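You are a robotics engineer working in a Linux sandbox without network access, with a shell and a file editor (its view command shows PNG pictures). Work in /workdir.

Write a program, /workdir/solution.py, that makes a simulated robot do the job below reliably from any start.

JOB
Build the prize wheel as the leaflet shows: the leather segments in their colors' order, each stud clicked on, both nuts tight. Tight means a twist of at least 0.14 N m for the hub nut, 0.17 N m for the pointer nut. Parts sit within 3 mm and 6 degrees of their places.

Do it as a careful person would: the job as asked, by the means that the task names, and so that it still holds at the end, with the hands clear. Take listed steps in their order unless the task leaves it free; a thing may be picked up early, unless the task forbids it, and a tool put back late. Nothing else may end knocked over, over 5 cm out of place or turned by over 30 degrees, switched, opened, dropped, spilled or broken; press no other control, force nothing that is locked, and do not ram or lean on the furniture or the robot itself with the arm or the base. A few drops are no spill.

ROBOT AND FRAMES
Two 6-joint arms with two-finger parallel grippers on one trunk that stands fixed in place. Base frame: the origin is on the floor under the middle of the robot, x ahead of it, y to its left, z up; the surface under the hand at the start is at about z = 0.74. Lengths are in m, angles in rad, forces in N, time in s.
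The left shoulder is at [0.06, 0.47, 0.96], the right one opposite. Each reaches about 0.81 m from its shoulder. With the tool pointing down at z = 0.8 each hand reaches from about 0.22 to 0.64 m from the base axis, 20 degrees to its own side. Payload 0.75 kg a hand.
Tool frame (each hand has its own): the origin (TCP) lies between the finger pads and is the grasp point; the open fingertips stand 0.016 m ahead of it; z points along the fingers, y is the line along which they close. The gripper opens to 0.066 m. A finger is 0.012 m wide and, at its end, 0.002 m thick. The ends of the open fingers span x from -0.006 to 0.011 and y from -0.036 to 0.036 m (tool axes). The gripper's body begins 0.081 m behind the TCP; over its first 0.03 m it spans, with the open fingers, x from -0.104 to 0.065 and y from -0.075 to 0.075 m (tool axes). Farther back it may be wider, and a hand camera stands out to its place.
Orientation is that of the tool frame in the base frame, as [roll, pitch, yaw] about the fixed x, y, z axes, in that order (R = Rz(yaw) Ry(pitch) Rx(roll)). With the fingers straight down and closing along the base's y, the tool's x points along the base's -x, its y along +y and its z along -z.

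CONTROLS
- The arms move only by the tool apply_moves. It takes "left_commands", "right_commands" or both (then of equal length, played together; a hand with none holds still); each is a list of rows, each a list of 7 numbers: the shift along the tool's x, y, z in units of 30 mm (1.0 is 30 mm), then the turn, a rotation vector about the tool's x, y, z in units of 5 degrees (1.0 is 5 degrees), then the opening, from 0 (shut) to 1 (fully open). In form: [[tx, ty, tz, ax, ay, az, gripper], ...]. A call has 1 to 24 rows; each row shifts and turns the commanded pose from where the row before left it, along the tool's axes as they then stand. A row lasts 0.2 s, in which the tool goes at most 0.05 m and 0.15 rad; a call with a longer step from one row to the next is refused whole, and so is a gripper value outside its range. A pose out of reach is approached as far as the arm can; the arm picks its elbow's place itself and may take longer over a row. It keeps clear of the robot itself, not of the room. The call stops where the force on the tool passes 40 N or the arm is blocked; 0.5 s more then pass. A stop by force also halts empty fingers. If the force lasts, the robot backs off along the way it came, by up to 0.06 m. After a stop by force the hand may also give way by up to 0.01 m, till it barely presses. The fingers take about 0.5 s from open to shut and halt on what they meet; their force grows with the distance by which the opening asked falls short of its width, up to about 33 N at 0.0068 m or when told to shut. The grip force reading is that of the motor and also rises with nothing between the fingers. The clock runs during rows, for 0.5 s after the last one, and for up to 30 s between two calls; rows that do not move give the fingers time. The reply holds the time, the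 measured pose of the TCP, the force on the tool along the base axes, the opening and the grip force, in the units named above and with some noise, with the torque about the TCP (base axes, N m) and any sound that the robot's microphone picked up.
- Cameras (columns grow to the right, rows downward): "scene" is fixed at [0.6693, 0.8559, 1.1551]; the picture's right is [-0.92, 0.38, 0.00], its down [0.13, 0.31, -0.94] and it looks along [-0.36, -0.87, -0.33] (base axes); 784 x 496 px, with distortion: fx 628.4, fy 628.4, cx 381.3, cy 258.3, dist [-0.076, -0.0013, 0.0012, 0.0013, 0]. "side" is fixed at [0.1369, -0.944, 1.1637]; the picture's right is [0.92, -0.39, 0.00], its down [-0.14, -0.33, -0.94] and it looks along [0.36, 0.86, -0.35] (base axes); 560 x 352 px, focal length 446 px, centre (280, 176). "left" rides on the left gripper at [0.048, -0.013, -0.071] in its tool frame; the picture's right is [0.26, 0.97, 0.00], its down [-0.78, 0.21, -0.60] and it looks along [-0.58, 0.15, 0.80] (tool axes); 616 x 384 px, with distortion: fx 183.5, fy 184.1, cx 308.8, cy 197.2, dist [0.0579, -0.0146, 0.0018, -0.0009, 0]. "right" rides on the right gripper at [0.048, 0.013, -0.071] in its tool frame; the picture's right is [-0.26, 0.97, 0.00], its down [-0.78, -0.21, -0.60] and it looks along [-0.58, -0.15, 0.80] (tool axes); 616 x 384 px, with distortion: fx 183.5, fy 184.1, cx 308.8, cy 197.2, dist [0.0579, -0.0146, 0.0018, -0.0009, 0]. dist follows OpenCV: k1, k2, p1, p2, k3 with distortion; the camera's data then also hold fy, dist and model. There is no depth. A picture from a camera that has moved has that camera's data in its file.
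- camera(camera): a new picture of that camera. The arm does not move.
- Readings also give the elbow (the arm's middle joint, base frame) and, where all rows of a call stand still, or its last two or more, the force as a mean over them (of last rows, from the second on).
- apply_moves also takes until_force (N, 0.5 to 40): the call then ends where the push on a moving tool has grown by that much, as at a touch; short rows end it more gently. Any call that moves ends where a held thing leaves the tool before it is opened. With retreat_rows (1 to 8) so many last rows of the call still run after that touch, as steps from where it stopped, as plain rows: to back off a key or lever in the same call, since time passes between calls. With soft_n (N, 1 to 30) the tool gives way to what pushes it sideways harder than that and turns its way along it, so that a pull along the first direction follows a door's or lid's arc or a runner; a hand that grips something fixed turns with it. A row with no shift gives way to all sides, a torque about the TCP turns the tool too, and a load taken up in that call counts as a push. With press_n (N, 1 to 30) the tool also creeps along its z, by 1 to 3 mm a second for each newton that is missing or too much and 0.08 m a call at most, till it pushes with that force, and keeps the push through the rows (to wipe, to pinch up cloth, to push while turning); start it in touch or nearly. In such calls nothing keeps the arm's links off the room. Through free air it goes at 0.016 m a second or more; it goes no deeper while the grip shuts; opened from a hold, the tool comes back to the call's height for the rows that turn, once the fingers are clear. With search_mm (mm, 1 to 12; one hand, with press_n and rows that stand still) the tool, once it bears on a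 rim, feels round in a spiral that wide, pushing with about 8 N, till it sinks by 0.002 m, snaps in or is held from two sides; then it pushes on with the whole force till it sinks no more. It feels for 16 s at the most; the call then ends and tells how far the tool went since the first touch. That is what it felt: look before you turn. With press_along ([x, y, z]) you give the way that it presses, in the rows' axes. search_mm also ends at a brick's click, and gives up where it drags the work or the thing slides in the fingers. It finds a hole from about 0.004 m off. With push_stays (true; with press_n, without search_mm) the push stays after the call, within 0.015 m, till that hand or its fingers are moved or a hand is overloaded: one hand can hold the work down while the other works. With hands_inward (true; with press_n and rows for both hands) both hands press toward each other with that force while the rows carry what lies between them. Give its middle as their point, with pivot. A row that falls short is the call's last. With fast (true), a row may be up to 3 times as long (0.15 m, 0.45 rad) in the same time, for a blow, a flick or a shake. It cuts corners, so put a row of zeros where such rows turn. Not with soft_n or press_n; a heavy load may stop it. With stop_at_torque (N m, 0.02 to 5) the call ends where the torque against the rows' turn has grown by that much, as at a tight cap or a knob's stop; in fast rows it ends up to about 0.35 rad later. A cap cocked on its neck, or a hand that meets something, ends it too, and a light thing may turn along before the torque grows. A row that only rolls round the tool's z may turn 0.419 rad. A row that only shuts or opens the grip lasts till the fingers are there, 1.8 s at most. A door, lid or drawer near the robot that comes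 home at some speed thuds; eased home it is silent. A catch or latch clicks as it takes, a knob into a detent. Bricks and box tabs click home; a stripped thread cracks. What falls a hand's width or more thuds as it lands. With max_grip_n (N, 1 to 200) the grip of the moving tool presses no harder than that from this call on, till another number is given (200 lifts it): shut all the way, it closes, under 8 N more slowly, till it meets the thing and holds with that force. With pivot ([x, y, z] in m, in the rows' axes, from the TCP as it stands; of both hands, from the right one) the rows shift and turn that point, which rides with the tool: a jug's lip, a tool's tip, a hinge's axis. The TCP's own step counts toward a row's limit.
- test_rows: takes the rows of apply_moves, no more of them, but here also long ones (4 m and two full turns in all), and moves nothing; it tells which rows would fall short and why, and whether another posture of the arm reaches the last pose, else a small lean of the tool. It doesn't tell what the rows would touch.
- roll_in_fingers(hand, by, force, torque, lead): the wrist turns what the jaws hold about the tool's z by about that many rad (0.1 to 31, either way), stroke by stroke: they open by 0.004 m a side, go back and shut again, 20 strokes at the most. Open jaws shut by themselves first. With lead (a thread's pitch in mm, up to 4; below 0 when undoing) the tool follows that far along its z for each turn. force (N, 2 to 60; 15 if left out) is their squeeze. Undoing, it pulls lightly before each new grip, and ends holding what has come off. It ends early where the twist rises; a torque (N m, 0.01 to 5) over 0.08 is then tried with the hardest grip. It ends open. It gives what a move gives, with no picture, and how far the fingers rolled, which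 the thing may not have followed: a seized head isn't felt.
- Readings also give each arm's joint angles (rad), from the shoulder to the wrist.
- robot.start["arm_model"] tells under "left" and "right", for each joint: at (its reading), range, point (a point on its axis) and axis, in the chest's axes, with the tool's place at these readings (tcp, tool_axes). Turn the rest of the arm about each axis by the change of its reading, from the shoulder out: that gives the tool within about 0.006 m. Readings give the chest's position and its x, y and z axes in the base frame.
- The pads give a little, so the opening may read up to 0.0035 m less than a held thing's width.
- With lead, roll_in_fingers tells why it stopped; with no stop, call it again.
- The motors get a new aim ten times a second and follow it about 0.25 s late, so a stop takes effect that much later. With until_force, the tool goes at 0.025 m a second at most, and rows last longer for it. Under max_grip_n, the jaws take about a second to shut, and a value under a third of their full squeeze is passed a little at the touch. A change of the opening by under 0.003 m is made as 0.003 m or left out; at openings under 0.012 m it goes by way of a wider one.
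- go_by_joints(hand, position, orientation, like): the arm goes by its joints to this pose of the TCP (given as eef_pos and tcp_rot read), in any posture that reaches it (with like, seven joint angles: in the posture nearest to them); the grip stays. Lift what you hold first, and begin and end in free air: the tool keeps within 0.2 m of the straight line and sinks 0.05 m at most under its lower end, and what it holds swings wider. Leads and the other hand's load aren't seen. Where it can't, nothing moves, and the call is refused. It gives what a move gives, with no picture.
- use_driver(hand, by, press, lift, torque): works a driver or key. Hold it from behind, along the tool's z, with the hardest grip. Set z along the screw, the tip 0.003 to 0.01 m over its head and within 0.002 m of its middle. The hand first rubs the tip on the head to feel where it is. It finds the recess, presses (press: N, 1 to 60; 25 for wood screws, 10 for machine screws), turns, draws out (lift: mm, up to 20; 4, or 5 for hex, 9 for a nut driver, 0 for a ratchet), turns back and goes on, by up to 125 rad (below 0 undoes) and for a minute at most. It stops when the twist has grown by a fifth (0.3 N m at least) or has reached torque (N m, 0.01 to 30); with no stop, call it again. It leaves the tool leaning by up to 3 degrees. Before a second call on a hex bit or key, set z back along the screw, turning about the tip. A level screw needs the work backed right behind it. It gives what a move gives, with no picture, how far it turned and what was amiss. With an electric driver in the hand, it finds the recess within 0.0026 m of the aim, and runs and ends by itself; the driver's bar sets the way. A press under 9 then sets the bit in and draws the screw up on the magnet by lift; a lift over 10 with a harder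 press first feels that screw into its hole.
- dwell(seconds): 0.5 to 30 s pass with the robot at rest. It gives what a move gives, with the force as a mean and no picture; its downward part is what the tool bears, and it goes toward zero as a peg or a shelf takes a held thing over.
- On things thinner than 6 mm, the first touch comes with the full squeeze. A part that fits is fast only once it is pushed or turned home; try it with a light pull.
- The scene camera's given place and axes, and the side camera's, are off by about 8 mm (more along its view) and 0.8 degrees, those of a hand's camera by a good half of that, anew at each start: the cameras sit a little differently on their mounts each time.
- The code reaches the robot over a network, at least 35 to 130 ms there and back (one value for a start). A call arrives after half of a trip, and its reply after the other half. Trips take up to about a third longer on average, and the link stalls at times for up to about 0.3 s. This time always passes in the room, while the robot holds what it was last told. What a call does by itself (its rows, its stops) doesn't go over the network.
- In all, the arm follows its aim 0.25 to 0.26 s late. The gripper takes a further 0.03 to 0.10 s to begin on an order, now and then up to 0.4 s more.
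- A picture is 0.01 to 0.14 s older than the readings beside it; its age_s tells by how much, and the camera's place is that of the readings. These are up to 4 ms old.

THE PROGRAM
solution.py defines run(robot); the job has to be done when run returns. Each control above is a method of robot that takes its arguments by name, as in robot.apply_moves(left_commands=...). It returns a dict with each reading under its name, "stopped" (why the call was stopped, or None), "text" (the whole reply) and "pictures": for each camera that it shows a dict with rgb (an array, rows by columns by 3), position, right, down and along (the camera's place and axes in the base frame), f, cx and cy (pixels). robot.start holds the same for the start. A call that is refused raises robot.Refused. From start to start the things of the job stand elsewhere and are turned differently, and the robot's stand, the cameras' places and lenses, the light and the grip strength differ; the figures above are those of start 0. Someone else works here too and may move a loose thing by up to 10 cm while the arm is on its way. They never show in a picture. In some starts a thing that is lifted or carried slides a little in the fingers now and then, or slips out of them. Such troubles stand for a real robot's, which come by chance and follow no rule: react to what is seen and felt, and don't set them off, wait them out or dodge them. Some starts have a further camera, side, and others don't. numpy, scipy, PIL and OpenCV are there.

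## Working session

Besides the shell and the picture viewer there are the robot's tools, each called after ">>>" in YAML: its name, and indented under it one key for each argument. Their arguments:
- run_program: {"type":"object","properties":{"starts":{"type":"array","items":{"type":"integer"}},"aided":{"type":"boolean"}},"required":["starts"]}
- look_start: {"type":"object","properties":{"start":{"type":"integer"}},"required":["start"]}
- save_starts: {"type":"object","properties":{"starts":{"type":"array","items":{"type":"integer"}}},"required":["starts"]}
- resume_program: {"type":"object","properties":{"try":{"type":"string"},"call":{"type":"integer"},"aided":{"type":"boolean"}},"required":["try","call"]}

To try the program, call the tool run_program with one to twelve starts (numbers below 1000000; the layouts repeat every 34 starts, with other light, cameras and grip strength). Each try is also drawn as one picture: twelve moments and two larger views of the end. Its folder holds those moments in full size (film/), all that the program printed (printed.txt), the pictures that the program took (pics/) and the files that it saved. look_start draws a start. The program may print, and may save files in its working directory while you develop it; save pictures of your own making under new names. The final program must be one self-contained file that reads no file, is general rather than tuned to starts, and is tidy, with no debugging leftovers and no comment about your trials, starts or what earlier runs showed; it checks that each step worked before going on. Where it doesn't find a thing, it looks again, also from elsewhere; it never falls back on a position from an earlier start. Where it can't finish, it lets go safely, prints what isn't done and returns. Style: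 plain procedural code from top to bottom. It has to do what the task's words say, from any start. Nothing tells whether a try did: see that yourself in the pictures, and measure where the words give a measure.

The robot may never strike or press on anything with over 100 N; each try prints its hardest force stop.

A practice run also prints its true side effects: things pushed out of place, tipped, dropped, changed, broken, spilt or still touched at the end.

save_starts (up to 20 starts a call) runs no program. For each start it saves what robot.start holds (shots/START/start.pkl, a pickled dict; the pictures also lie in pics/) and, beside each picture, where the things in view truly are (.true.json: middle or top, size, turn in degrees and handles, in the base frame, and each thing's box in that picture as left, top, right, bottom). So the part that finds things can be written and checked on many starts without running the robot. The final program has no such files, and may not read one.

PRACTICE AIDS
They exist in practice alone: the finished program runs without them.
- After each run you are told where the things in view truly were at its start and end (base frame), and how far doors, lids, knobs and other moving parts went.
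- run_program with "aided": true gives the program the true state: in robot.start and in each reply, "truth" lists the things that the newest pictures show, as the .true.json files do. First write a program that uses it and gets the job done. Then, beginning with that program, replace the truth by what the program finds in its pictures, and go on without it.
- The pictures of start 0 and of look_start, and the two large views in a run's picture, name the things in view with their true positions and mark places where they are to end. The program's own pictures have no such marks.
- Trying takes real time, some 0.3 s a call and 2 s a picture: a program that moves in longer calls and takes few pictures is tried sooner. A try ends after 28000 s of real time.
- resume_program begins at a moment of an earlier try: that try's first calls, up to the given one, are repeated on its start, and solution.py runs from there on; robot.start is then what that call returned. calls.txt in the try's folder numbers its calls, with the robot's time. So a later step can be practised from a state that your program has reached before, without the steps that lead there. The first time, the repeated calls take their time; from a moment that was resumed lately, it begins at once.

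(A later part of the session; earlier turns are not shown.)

```bash
cd /workdir; wc -l src/*.py; cat src/h_handling.py
```

```text
   211 src/a_geometry.py
   158 src/b_arms.py
   177 src/c_edges.py
   236 src/d_search.py
    87 src/d_tiny.py
   142 src/e_survey.py
   264 src/f_motion.py
   322 src/g_plan.py
   402 src/h_handling.py
   396 src/i_job.py
   146 src/j_run.py
  2541 total


# ---------------------------------------------------------------- keeping track of the parts

def unsettle(thing, amount):
    """Allows for a thing having moved by some millimetres in the ways that are open to it."""
    if thing.parent in world.hands.values():
        loosen(thing, amount * np.array([MM, 0.1 * MM, MM, 0.003, 0.03, 0.003]), place(thing.parent) @ pose(PAD))
    elif thing.mounted:
        loosen(thing, amount * MM / PIN_CIRCLE * np.r_[0, 0, 0, 0, 0, thing.kind == 'disc'])
        unsettle(thing.parent, amount / 2)
    else:
        loosen(thing, amount * np.array([MM, MM, 0.05 * MM, 0.001, 0.001, 0.3 * MM / thing.shape.radius]),
               pose(middle(thing)))


def check_for_slip(view, thing):
    """Takes a held thing to have slid in the fingers if it then fits the view clearly better."""
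    covariance, score = world.covariance.copy(), thing.score
    unsettle(thing, 3)
    if not track(view, thing, score + 0.13):
        world.covariance, thing.score = covariance, score
    log('slip check', score, thing.score)


def look(hand, *things):
    """Takes a picture and fits things in it. Each thing's `seen` tells whether the picture bore it out."""
    view, things = snap(hand), list(dict.fromkeys(things))
    for thing in things:
        thing.seen = track(view, thing)
        if thing.seen is False and thing.kind != 'mat':
            unsettle(thing, 5)
            thing.seen = track(view, thing)
        elif thing.seen and thing is hand.held and thing.score < 0.8:
            check_for_slip(view, thing)
    log('look', *('%s%s%.0f' % (t.name[:4].strip() + t.name[5:6] * (t.kind == 'stud'), {True: '+', False: '-', None: '?'}[t.seen], t.score * 100) for t in things))
    signs = [thing.seen for thing in wheel() if thing in things]
    if False in signs and True not in signs:
        world.things['plinth'].sure = False
        raise Trouble('the wheel is not where it was')
    return view


def check_colours(view):
    """Corrects the wheel's angle by whole sectors where the colours of its segments say so."""
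    disc, to_camera = world.things.get('disc'), inverse(place(view.hand.camera))
    free, votes = open_pixels(view, blockers(view, world.things.values()), 5), np.zeros(6)
    for sectors, segment in itertools.product(range(6), mounted('segment')):
        frame = to_camera @ turned(place(disc), sectors * 60 * DEG) @ segment.local
        pixels = project(view, carry(frame, level(circle(13), 14)[None] * MM)).astype(np.float32)
        colours, shown = (cv2.remap(image, pixels, None, cv2.INTER_NEAREST) for image in (colour_map(view), free))
        votes[sectors] += np.mean(shown * (colours == list(COLOURS).index(segment.name)))
    log('colours', votes.round(1))
    if votes.max() > 2 * votes[0] + 0.5:
        disc.local = turned(disc.local, votes.argmax() * 60 * DEG)


def vantage(hand, point, distance, twist=0.0):
    """A free pose of the tool that points at a spot from about that far."""
    way = outward(hand, point)
    choices = itertools.product((0, 0.02, 0.04, 0.07, 0.1, 0.15, 0.2), range(0, 50, 8))
    for extra, tilt in sorted(choices, key=lambda choice: choice[0] + choice[1] * MM):
        tool = pose(point, tool_axes(way + twist, tilt * DEG, way)) @ pose([0.02, 0, -distance - extra])
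        if strain(hand, tool) < np.inf and room(tool, FULL_OPENING) > 0.012:
            return tool
    raise Trouble('there is no place to look from')


def views_of(point, distance, twists, *things):
    """Pictures of a point from several sides, in which the mat and some things are fitted."""
    hand = nearest_hand(point)
    hand.grip, views = 1.0, []
    for twist in twists:
        travel(hand, vantage(hand, point, distance, twist * DEG))
        views.append(look(hand, world.things['mat'], *things))
    return views


def examine(name, point):
    """Looks closely at whether and how a part lies at a point."""
    kind, floor = PARTS[name][0], floor_height(point)
    point, landmarks = np.r_[point[:2], floor + 8 * MM], wheel() if floor > MAT else []
    if kind in CIRCLES:
        return match_part(name, views_of(point, 0.035, (-110, 0, 110), *landmarks), point)
    views = views_of(point, 0.035 + SHAPES[kind].radius, (-60, 60), *landmarks)
    return find_part(name, views, max(floor, MAT), True, point)


def spots_in(name, views, on_wheel=False):
    """Where views suggest that a part lies, beside the wheel or on it."""
    if PARTS[name][0] in CIRCLES:
        spots = round_spots(views, PARTS[name][0], [world.things.get(name)] + wheel() * on_wheel)
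        return [point for point in spots if (floor_height(point) > MAT) == on_wheel][:2]
    floor = floor_height(carry(place(world.things['plinth']), 0.06 * X)) if on_wheel else MAT
    return [middle(world.things[name])] if find_part(name, views, floor, True) else []


def likely_places(name):
    """Yields places at which a part may lie, looking ever wider for it."""
    if name in world.things:
        last_seen = middle(world.things[name])
        yield last_seen
        yield from spots_in(name, views_of(np.r_[last_seen[:2], floor_height(last_seen)], 0.13, (-110, 0, 110)))
    if name != 'plinth':
        hub = carry(place(world.things['plinth']), [0.02, 0, 0.04])
        yield from spots_in(name, views_of(hub, 0.1, (-110, 0, 110), *wheel()), True)
    for twist in (-80, 0):
        views = survey(twist)
        yield from spots_in(name, views)
        for other in [thing for thing in world.things.values() if thing.name in PARTS and thing not in wheel()]:
            if other.kind not in CIRCLES and not other.mounted:
                find_part(other.name, views, MAT, True)
        yield from spots_in(name, views)


def locate(name):
    """Makes sure of where and how a loose part lies."""
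    if not (name in world.things and world.things[name].sure):
        if not any(examine(name, point) for point in likely_places(name)):
            raise Trouble(f'the {name} is not to be found')
        log('located', name, middle(world.things[name]), 'lean %.0f' % (lean(place(world.things[name])) / DEG), truth_near(world.things[name]))
    world.things[name].sure = True
    return world.things[name]


def locate_wheel():
    """Finds the plinth again, with all that is on it, near where it stood."""
    plinth, choices = world.things['plinth'], []
    before, doubt = plinth.local, np.r_[0.015, 0.015, 0.3 * MM, 0.003, 0.003, 0.25]
    view = views_of(carry(before, 0.04 * Z), 0.14, [0])[0]
    for x, y, yaw in itertools.product(np.arange(-0.1, 0.11, 0.025), np.arange(-0.1, 0.11, 0.025), (-0.35, 0, 0.35)):
        plinth.local = nudge(before, np.array([x, y, 0, 0, 0, yaw]))
        frame = inverse(place(view.hand.camera)) @ plinth.local
        fit = fit_shape(view, plinth.shape, frame, frame, np.diag(np.square(doubt + 0.002)), blockers(view, [plinth]),
                        (12, 12, 9, 6, 4, 2))
        if fit and fit.count > 150:
            choices.append((fit.score, gap(before, place(view.hand.camera) @ fit.frame) * [1, 1, 0, 0, 0, 1]))
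    score, step = max(choices, key=lambda choice: choice[0], default=(0, None))
    plinth.local = nudge(before, step) if score > 0.55 else before
    log('wheel found', score, step is not None and mmdeg(step))
    forget(plinth, doubt * [0.3, 0.3, 1, 1, 1, 0.2])
    for disc in mounted('disc'):
        unsettle(disc, 12)
    check_colours(look(view.hand, *wheel()))
    for thing in wheel():
        thing.sure = True


def lose(thing):
    """Notes that a part lies loose somewhere below where it was."""
    hang(thing, None)
    thing.local = rested(thing.shape, thing.local[:3, :3], middle(thing))
    thing.mounted = thing.sure = thing.fast = False


# ---------------------------------------------------------------- picking and placing

def ways_over(tool, height):
    """Poses short of another, from straight above it to drawn back along the fingers."""
    return [raised(backed(tool, share * height), (1 - share) * height) for share in np.linspace(0, 1, 5)]


def over(hand, tool, height):
    """A pose above another, drawn back along the fingers as far as the arm's reach demands."""
    ways = ways_over(tool, height)
    return next((way for way in ways if reachable(hand, way, 0.1)), ways[-1])


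def way_in(hand, tool, opening):
    """The pose from which the open fingers come to a grip most freely."""
    def merit(start):
        shift = (start - tool)[:3, 3]
        rooms = [min(room(pose(share * shift) @ tool, opening), 8 * MM) for share in (0.2, 0.35, 0.5, 1)]
        return sum(rooms) - 0.3 * norm(shift[:2])
    ways = ways_over(tool, 0.02)
    slanted = [pose(aside * MM * np.cross(tool[:3, 1], Z)) @ ways[0] for aside in (-9, -5, 5, 9)]
    return max([way for way in ways + slanted if reachable(hand, way, 0.1)] or ways[-1:], key=merit)


def same_turn(frame, like):
    """A round part's pose, turned about its axis to resemble another."""
    between = inverse(frame) @ like
    return turned(frame, np.arctan2(between[1, 0] - between[0, 1], between[0, 0] + between[1, 1]))


def grips(hand, thing):
    """Whether the shut fingers stand as far apart as a thing is wide."""
    return abs(hand.opening + 1.2 * MM - thing.shape.width) < 3.5 * MM


def grasp(thing, plan):
    """Shuts the fingers on a thing."""
    hand, first, opening = plan.hand, place(thing), approach_opening(thing)
    hand.grip = opening / FULL_OPENING

    def goal():
        return (place(thing) if thing.shape.symmetry else same_turn(place(thing), first)) @ plan.grip

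    def short_by():
        return (place(hand) - goal())[2, 3]

    world.failed_grips.append(goal())
    travel(hand, over(hand, goal(), 0.06))
    look(hand, thing, world.things['mat'])
    if thing.seen is False:
        thing.sure = False
        raise Trouble(f'the {thing.name} is not where it was')
    poise(hand, way_in(hand, goal(), opening), goal(), 3 * MM)
    look(hand, thing)
    if thing.seen is False or room(goal(), opening) < -1 * MM or not reachable(hand, goal(), 0.1):
        thing.sure = thing.seen
        log('plan fails', thing.seen, room(goal(), opening), joints_at(hand, goal()))
        raise Trouble(f'the {thing.name} cannot be gripped as planned')
    above = way_in(hand, goal(), opening)
    poise(hand, above, goal(), 0.7 * MM)
    creep(hand, (goal() - above)[:3, 3] + (above - place(hand))[2, 3] * Z)
    log('grasp', thing.name, mmdeg(gap(goal(), place(hand))), 'short %.1f' % (short_by() * 1e3), 'way', ((above - goal())[:3, 3] * 1e3).round())
    if short_by() > 3.5 * MM and upward_force(hand) < 14:
        creep(hand, (1 * MM - short_by()) * Z)
        log('on', 'short %.1f' % (short_by() * 1e3), force(hand))
    if short_by() > 4 * MM:
        thing.sure = False
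        relax(hand)
        glide(hand, above)
        raise Trouble(f'the fingers are held up beside the {thing.name}')
    set_grip(hand, 0)
    if not grips(hand, thing):
        log('opening', hand.opening)
        thing.sure = False
        raise Trouble(f'the fingers missed the {thing.name}')
    world.failed_grips.pop()


def centre_in_fingers(hand, thing):
    """Lets the filter learn that a gripped thing lies midway between the pads."""
    point = np.array(GRIPS[thing.kind][0]) * MM
    row = (adjoint(pose(-carry(thing.local, point)) @ thing.local) @ relative_sway(thing, hand))[1:2]
    correct(row / (0.4 * MM), -carry(thing.local, point)[1:2] / (0.4 * MM))


def take(thing, plan):
    """Grips a thing and lifts it."""
    hand = plan.hand
    grasp(thing, plan)
    hang(thing, hand)
    hand.held, thing.mounted = thing, False
    loosen(thing, np.r_[0.8 * MM, 3 * MM, 0.5 * MM, 0.02, 0.02, 0.04], place(hand) @ pose(PAD))
    centre_in_fingers(hand, thing)
    glide(hand, over(hand, place(hand), 0.03))
    look(hand, thing)
    log('held', hand.opening, mmdeg(gap(inverse(plan.grip), thing.local)))
    check_hold(hand)


def check_hold(hand):
    if not grips(hand, hand.held):
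        raise Trouble(f'the {hand.held.name} has slipped')


def open_and_back_off(hand, thing):
    relax(hand)
    set_grip(hand, release_opening(thing))
    glide(hand, over(hand, place(hand), 0.04))


def put_down(hand, target):
    """Leaves the held thing on the mat."""
    thing = hand.held

    def goal():
        frame = target if lean(target) > 5 * DEG or thing.shape.symmetry else same_turn(target, place(thing))
        return set_on_floor(thing, inverse(thing.local), frame @ inverse(thing.local))

    travel(hand, over(hand, set_on_floor(thing, inverse(thing.local), target @ inverse(thing.local)), 0.025))
    unsettle(thing, 1)
    look(hand, thing, world.things['mat'])
    check_hold(hand)
    glide(hand, raised(goal(), 3 * MM))
    glide(hand, goal(), force=-1.5 * Z)
    log('put down', mmdeg(gap(goal(), place(hand))))
    hang(thing, None)
    hand.held = None
    open_and_back_off(hand, thing)
    if lean(place(thing)) < 50 * DEG:
        upright = rested(thing.shape, same_turn(np.eye(4), place(thing))[:3, :3], middle(thing))
        put_thing(thing.name, thing.kind, upright, np.diag(np.square([2 * MM, 2 * MM, 0.3 * MM, 0.003, 0.003, 0.05])))
        look(hand, thing)
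    thing.sure = lean(target) < 5 * DEG and thing.seen


def stroke(thing, plan, push):
    """Moves a thing by pressing the fingertips on its top."""
    hand, before = plan.hand, place(thing)
    hand.grip = plan.opening / FULL_OPENING
    travel(hand, over(hand, plan.tools[0], 0.035))
    look(hand, thing)
    if thing.seen is False and not thing.mounted:
        thing.sure = False
        raise Trouble(f'the {thing.name} is not where it was')
    tools = [place(thing) @ inverse(before) @ tool for tool in plan.tools]
    glide(hand, raised(tools[0], 5 * MM))
    glide(hand, tools[0], force=-push * Z)
    start = place(hand)
    follow(hand, [joints_at(hand, tool) for tool in tools[1:] + tools[-1:]], force=-push * Z)
    log('stroke', mmdeg(gap(tools[0], start)), mmdeg(gap(tools[-1], place(hand))))
    end = place(hand)
    relax(hand)
    glide(hand, over(hand, place(hand), 0.04))
    return start, end


def wheel_turn():
    return heading(world.things['disc'].local[:3, 0])


def turn_wheel(goal, tolerance):
    """Dials the wheel to an angle on the plinth."""
    disc = world.things['disc']
    for _ in range(8):
        rest = wrap(goal - wheel_turn())
        log('wheel', rest / DEG)
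        if abs(rest) < tolerance:
            return
        step = rest / np.ceil(abs(rest) / (75 * DEG))
        plan = plan_dial(step) or plan_dial(step / 2)
        if plan is None:
            raise Trouble('the wheel is out of reach')
        tips = [carry(inverse(place(disc)) @ tool, FINGERTIP.mean(0)) for tool in stroke(disc, plan, 3.5)]
        disc.local = turned(disc.local, wrap(heading(tips[1]) - heading(tips[0])))
        unsettle(disc, 3 + 5 * abs(step))
        D.before = wheel_turn()
        check_colours(look(plan.hand, *wheel()))
        log('dial error', wrap(wheel_turn() - D.before) / DEG, truth_line(['disc']))
    raise Trouble('the wheel does not turn as it should')


def bring_nearer(thing):
    """Gets a part that no good grip suits into the open: it is slid if flat, or else taken at full stretch."""
    plan = plan_slide(thing) if thing.kind in ('segment', 'arrow') else None
    if plan:
        start, end = stroke(thing, plan, 5)
        thing.local, thing.sure = end @ inverse(start) @ thing.local, False
        return
    hand = nearest_hand(middle(thing))
    plan = plan_move(thing, free_places(thing, hand, hand, footprint(thing)), 50, bounds=UTMOST_RANGE)
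    if plan is None:
        thing.sure = False
        raise Trouble(f'the {thing.name} is out of reach')
    log('UTMOST', thing.name, plan.hand.name, plan.tilt, plan.cost, plan.target[:3, 3])
    take(thing, plan)
    put_down(plan.hand, plan.target)


def set_aside(thing, lane):
    """Moves a loose part out of a lane, if it can be gripped."""
    hand = nearest_hand(middle(locate(thing.name)))
    if lean(place(thing)) > 30 * DEG:
        plan = plan_righting(thing, lane)
    else:
        plan = plan_move(thing, free_places(thing, hand, hand, lane))
    if plan:
        log('ASIDE', thing.name, plan.hand.name, plan.cost, plan.target[:3, 3])
        take(thing, plan)
        put_down(plan.hand, plan.target)


def drag(handle, plan):
    """Slides the plinth over the mat by a handle on its spindle."""
    plinth, hand = world.things['plinth'], plan.hand
    log('DRAG', hand.name, plan.tilt, plan.shift)
    grasp(handle, plan)
    start, lag = place(hand), 0
    goal = pose(plan.shift) @ start
    for _ in range(4):
        path = np.array(line(hand, place(hand), goal, 0.008)) + lag
        follow(hand, [*path, path[-1]], force=2.5 * plan.shift / norm(plan.shift) - 2 * Z)
        log('dragged', (place(hand) - start)[:3, 3], force(hand))
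        lag += joints_at(hand, goal) - hand.joints
        if norm((goal - place(hand))[:2, 3]) < 6 * MM:
            break
    relax(hand)
    plinth.local = pose((carry(place(hand), PAD) - carry(start, PAD)) * [1, 1, 0]) @ plinth.local
    loosen(plinth, [3 * MM, 3 * MM, 0, 0, 0, 0.03 + 0.6 * norm(plan.shift)])
    unsettle(world.things['disc'], 5)
    open_and_back_off(hand, handle)
    travel(hand, vantage(hand, place(plinth)[:3, 3] + 0.06 * Z, 0.11, 0.0))
    check_colours(look(hand, world.things['mat'], *wheel()))
    log('plinth', place(plinth)[:3, 3], heading(place(plinth)[:3, 0]) / DEG, truth_line(['plinth', 'disc']))


def move_plinth(handle, rate):
    """Clears the plinth's way and slides it, for as long as that improves its place."""
    fixed = [thing for thing in world.things.values() if thing.name not in PARTS]
    for _ in range(5):
        plan = plan_drag(handle, rate, fixed)
        if plan is None:
            return
        for thing in plan.in_way:
            set_aside(thing, plan.lane)
            fixed.append(thing)
        if not plan.in_way:
            drag(handle, plan)
```

```bash
cd /workdir; sed -n 1470,1580p runs/038_start333/log.txt; ls runs/038_start333/snap* | tail -30; cat t101.py
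```

```text
[1601 2602] look post+84
[1601 2602] held 0.0215 [ 0.1  0.1  1.4  0.3 -0.2  0.2]
[1601 2602] STATE post_held call 1601
[1603 2605] slip check 0.765811074308708 0.765811074308708
[1603 2605] look post+77 plin+96 disc+61 blue+80 crea+85 red+62 gree?87 blac?80 yell?61 cove+78
[1604 2609] poise [-0.4  3.5  1.8]
[1605 2611] poise [ 0.8 -0.2  1. ]
[1606 2611] slip check 0.7773145738747541 0.7773145738747541
[1606 2611] look post+78 plin+93 disc+67 blue+83 crea+83 red+60 gree?87 blac?80 yell?61 cove+76
[1606 2611] ready [-0.5  0.1 81.5  0.2  0.2 -0.1]
[1607 2613] touch [-0.8 -0.6 67.4  0.2  0.1 -0.2]
[1608 2616] stir [-0.4 -3.2 61.3 -1.2 -0.5  0.5] [-8.8 -0.4  0.2]
[1609 2617] bear [-0.3 -3.2 60.8 -1.1 -0.5  0.8]
[1610 2620] lower [ 0.2 -2.4 -0.9 -0.8 -0.3  0.5] [3.2 0.2 7.2]
[1611 2620] look post+87 plin+78 disc+52 blue+68 crea+80 red+79 gree?87 blac?80 yell?61 cove+66
[1611 2620] check [ 0.  -0.8 -1.  -0.4 -0.1  0.6]
[1615 2624] look plin+85 disc+65 blue+72 crea+84 red+82 gree?87 blac?80 yell?61 cove+79 post+83
[1615 2624] LEFT post [-0.3  0.  -2.  -0.  -0.3  0. ] T:[-0. -8.  1.] y-85 t0 z[0.772, 0.832]
[1615 2624] PLAN arrow None
[1615 2624] RELAY arrow left 30 3.5594094188027117 [ 0.372 -0.031  0.752]
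[1618 2634] look arro+90 mat+100
[1619 2636] poise [ 1.2  1.1 -1.9]
[1620 2636] look arro+83
[1621 2637] swing [ 0.4  0.3 -2.2]
[1622 2639] poise [-0.8  2.2 -1.2]
[1623 2640] swing [ 0.1 -0.  -0.7]
[1624 2642] poise [1.1 0.4 0.5]
[1625 2643] swing [-0.1  0.8  0.3]
[1626 2644] swing [-0.8 -1.6  0.1]
[1627 2646] poise [ 0.5 -0.3  1.3]
[1628 2647] grasp arrow [-1.4 -1.1 -0.5 -0.  -0.1  0.2] short 1.1 way [ 0.  0. 20.]
[1631 2649] look arro+80
[1631 2649] held 0.023 [ 0.8  0.1 -0.8 -0.5  0.1 -1.4]
[1632 2651]    REPLY apply_moves {} ['stopped in row 5 (left hand): the held thing left the tool; the commanded pose is now the measured one']
[1632 2651] TROUBLE the left arm was stopped in row 5 (left hand): the held thing left the tool 
[1637 2659] look mat+93
[1640 2666] look mat+94
[1643 2674] look mat+91
[1645 2679] look mat+96
[1647 2684] look mat+98
[1650 2693] look mat+85
[1653 2700] look mat+90
[1653 2700] located arrow [0.648 0.109 0.756] lean 17 T:[ 0. -9.  0.] y-95 t19 z[0.74, 0.772]
[1653 2700] PLAN arrow None
[1655 2705] look arro+77
[1658 2710] stroke [-3.2  1.7 -0.4 -0.3 -0.  -0.6] [-6.2  1.4 -3.8 -0.1 -0.5  0.5]
[1662 2716] look mat+96
[1665 2722] look mat+98
[1665 2722] located arrow [0.648 0.107 0.752] lean 12 T:[-3. -6.  5.] y-97 t20 z[0.74, 0.774]
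[1665 2722] PLAN arrow None
[1667 2728] look arro-40
[1667 2728] TROUBLE the arrow is not where it was 
[1669 2734] look mat+95
[1672 2742] look mat+98
[1672 2742] located arrow [0.646 0.109 0.754] lean 11 T:[-1. -8.  3.] y-97 t20 z[0.74, 0.774]
[1672 2742] PLAN arrow None
[1674 2747] look arro-43
[1674 2747] TROUBLE the arrow is not where it was 
[1676 2753] look mat+97
[1679 2760] look mat+98
[1679 2760] located arrow [0.646 0.109 0.753] lean 11 T:[-1. -8.  4.] y-97 t20 z[0.74, 0.774]
[1679 2760] PLAN arrow None
[1681 2765] look arro-43
[1681 2765] TROUBLE the arrow is not where it was 
[1683 2772] look mat+97
[1686 2778] look mat+98
[1686 2778] located arrow [0.646 0.108 0.754] lean 12 T:[-1. -7.  3.] y-97 t20 z[0.74, 0.774]
[1686 2778] PLAN arrow None
[1688 2784] look arro-43
[1688 2784] TROUBLE the arrow is not where it was 
[1690 2790] look mat+95
[1693 2796] look mat+99
[1693 2796] located arrow [0.646 0.109 0.754] lean 11 T:[-1. -8.  3.] y-97 t20 z[0.74, 0.774]
[1693 2796] PLAN arrow None
[1695 2802] look arro-46
[1695 2802] TROUBLE the arrow is not where it was 
[1697 2807] look mat+95
[1700 2814] look mat+99
[1700 2814] located arrow [0.646 0.109 0.753] lean 11 T:[-1. -8.  4.] y-97 t20 z[0.74, 0.774]
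[1700 2814] PLAN arrow None
[1702 2820] look arro-44
[1702 2820] TROUBLE the arrow is not where it was 
[1702 2820] Traceback (most recent call last):
  File "solution.py", line 2533, in run
    build()
    ~~~~~^^
  File "solution.py", line 2504, in build
    persist(mount, 'arrow')
    ~~~~~~~^^^^^^^^^^^^^^^^
  File "solution.py", line 2453, in persist
    raise mishap
  File "solution.py", line 2448, in persist
    return step(*arguments)
  File "solution.py", line 2356, in mount
    hand, thing = put_on(name)
                  ~~~~~~^^^^^^
  File "solution.py", line 2346, in put_on
    plan = fetch(name)
  File "solution.py", line 2071, in fetch
    bring_nearer(thing)
    ~~~~~~~~~~~~^^^^^^^
  File "solution.py", line 1938, in bring_nearer
    start, end = stroke(thing, plan, 5)
                 ~~~~~~^^^^^^^^^^^^^^^^
  File "solution.py", line 1896, in stroke
    raise Trouble(f'the {thing.name} is not where it was')
<run_path>.Trouble: the arrow is not where it was

[1703 2825] END 312 pics 4375 s real
runs/038_start333/snap283.pkl
runs/038_start333/snap284.pkl
runs/038_start333/snap285.pkl
runs/038_start333/snap286.pkl
runs/038_start333/snap287.pkl
runs/038_start333/snap288.pkl
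runs/038_start333/snap289.pkl
runs/038_start333/snap290.pkl
runs/038_start333/snap291.pkl
runs/038_start333/snap292.pkl
runs/038_start333/snap293.pkl
runs/038_start333/snap294.pkl
runs/038_start333/snap295.pkl
runs/038_start333/snap296.pkl
runs/038_start333/snap297.pkl
runs/038_start333/snap298.pkl
runs/038_start333/snap299.pkl
runs/038_start333/snap300.pkl
runs/038_start333/snap301.pkl
runs/038_start333/snap302.pkl
runs/038_start333/snap303.pkl
runs/038_start333/snap304.pkl
runs/038_start333/snap305.pkl
runs/038_start333/snap306.pkl
runs/038_start333/snap307.pkl
runs/038_start333/snap308.pkl
runs/038_start333/snap309.pkl
runs/038_start333/snap310.pkl
runs/038_start333/snap311.pkl
runs/038_start333/snap312.pkl
from dev import *
D.robot=None
ims=[]
for n in sys.argv[2:]:
    name,pic,truth=load_state('runs/%s/snap%03d.pkl'%(sys.argv[1],int(n)))
    v=make_view(world.hands[name],pic)
    enter(v)
    b=blockers(v)
    sides=finger_frames(np.eye(4),v.opening)
    blades=solid([carry(s,BLADE*MM)/MM for s in sides])
    im=overlay(v,b[2:],2,gamma=0.6)
    im=overlay(v,[(blades,inverse(v.hand.camera.local))],2,col=(255,0,255),im=im)
    ims.append(im)
from PIL import Image
Image.fromarray(np.vstack(ims)).save('/tmp/a.png')
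```

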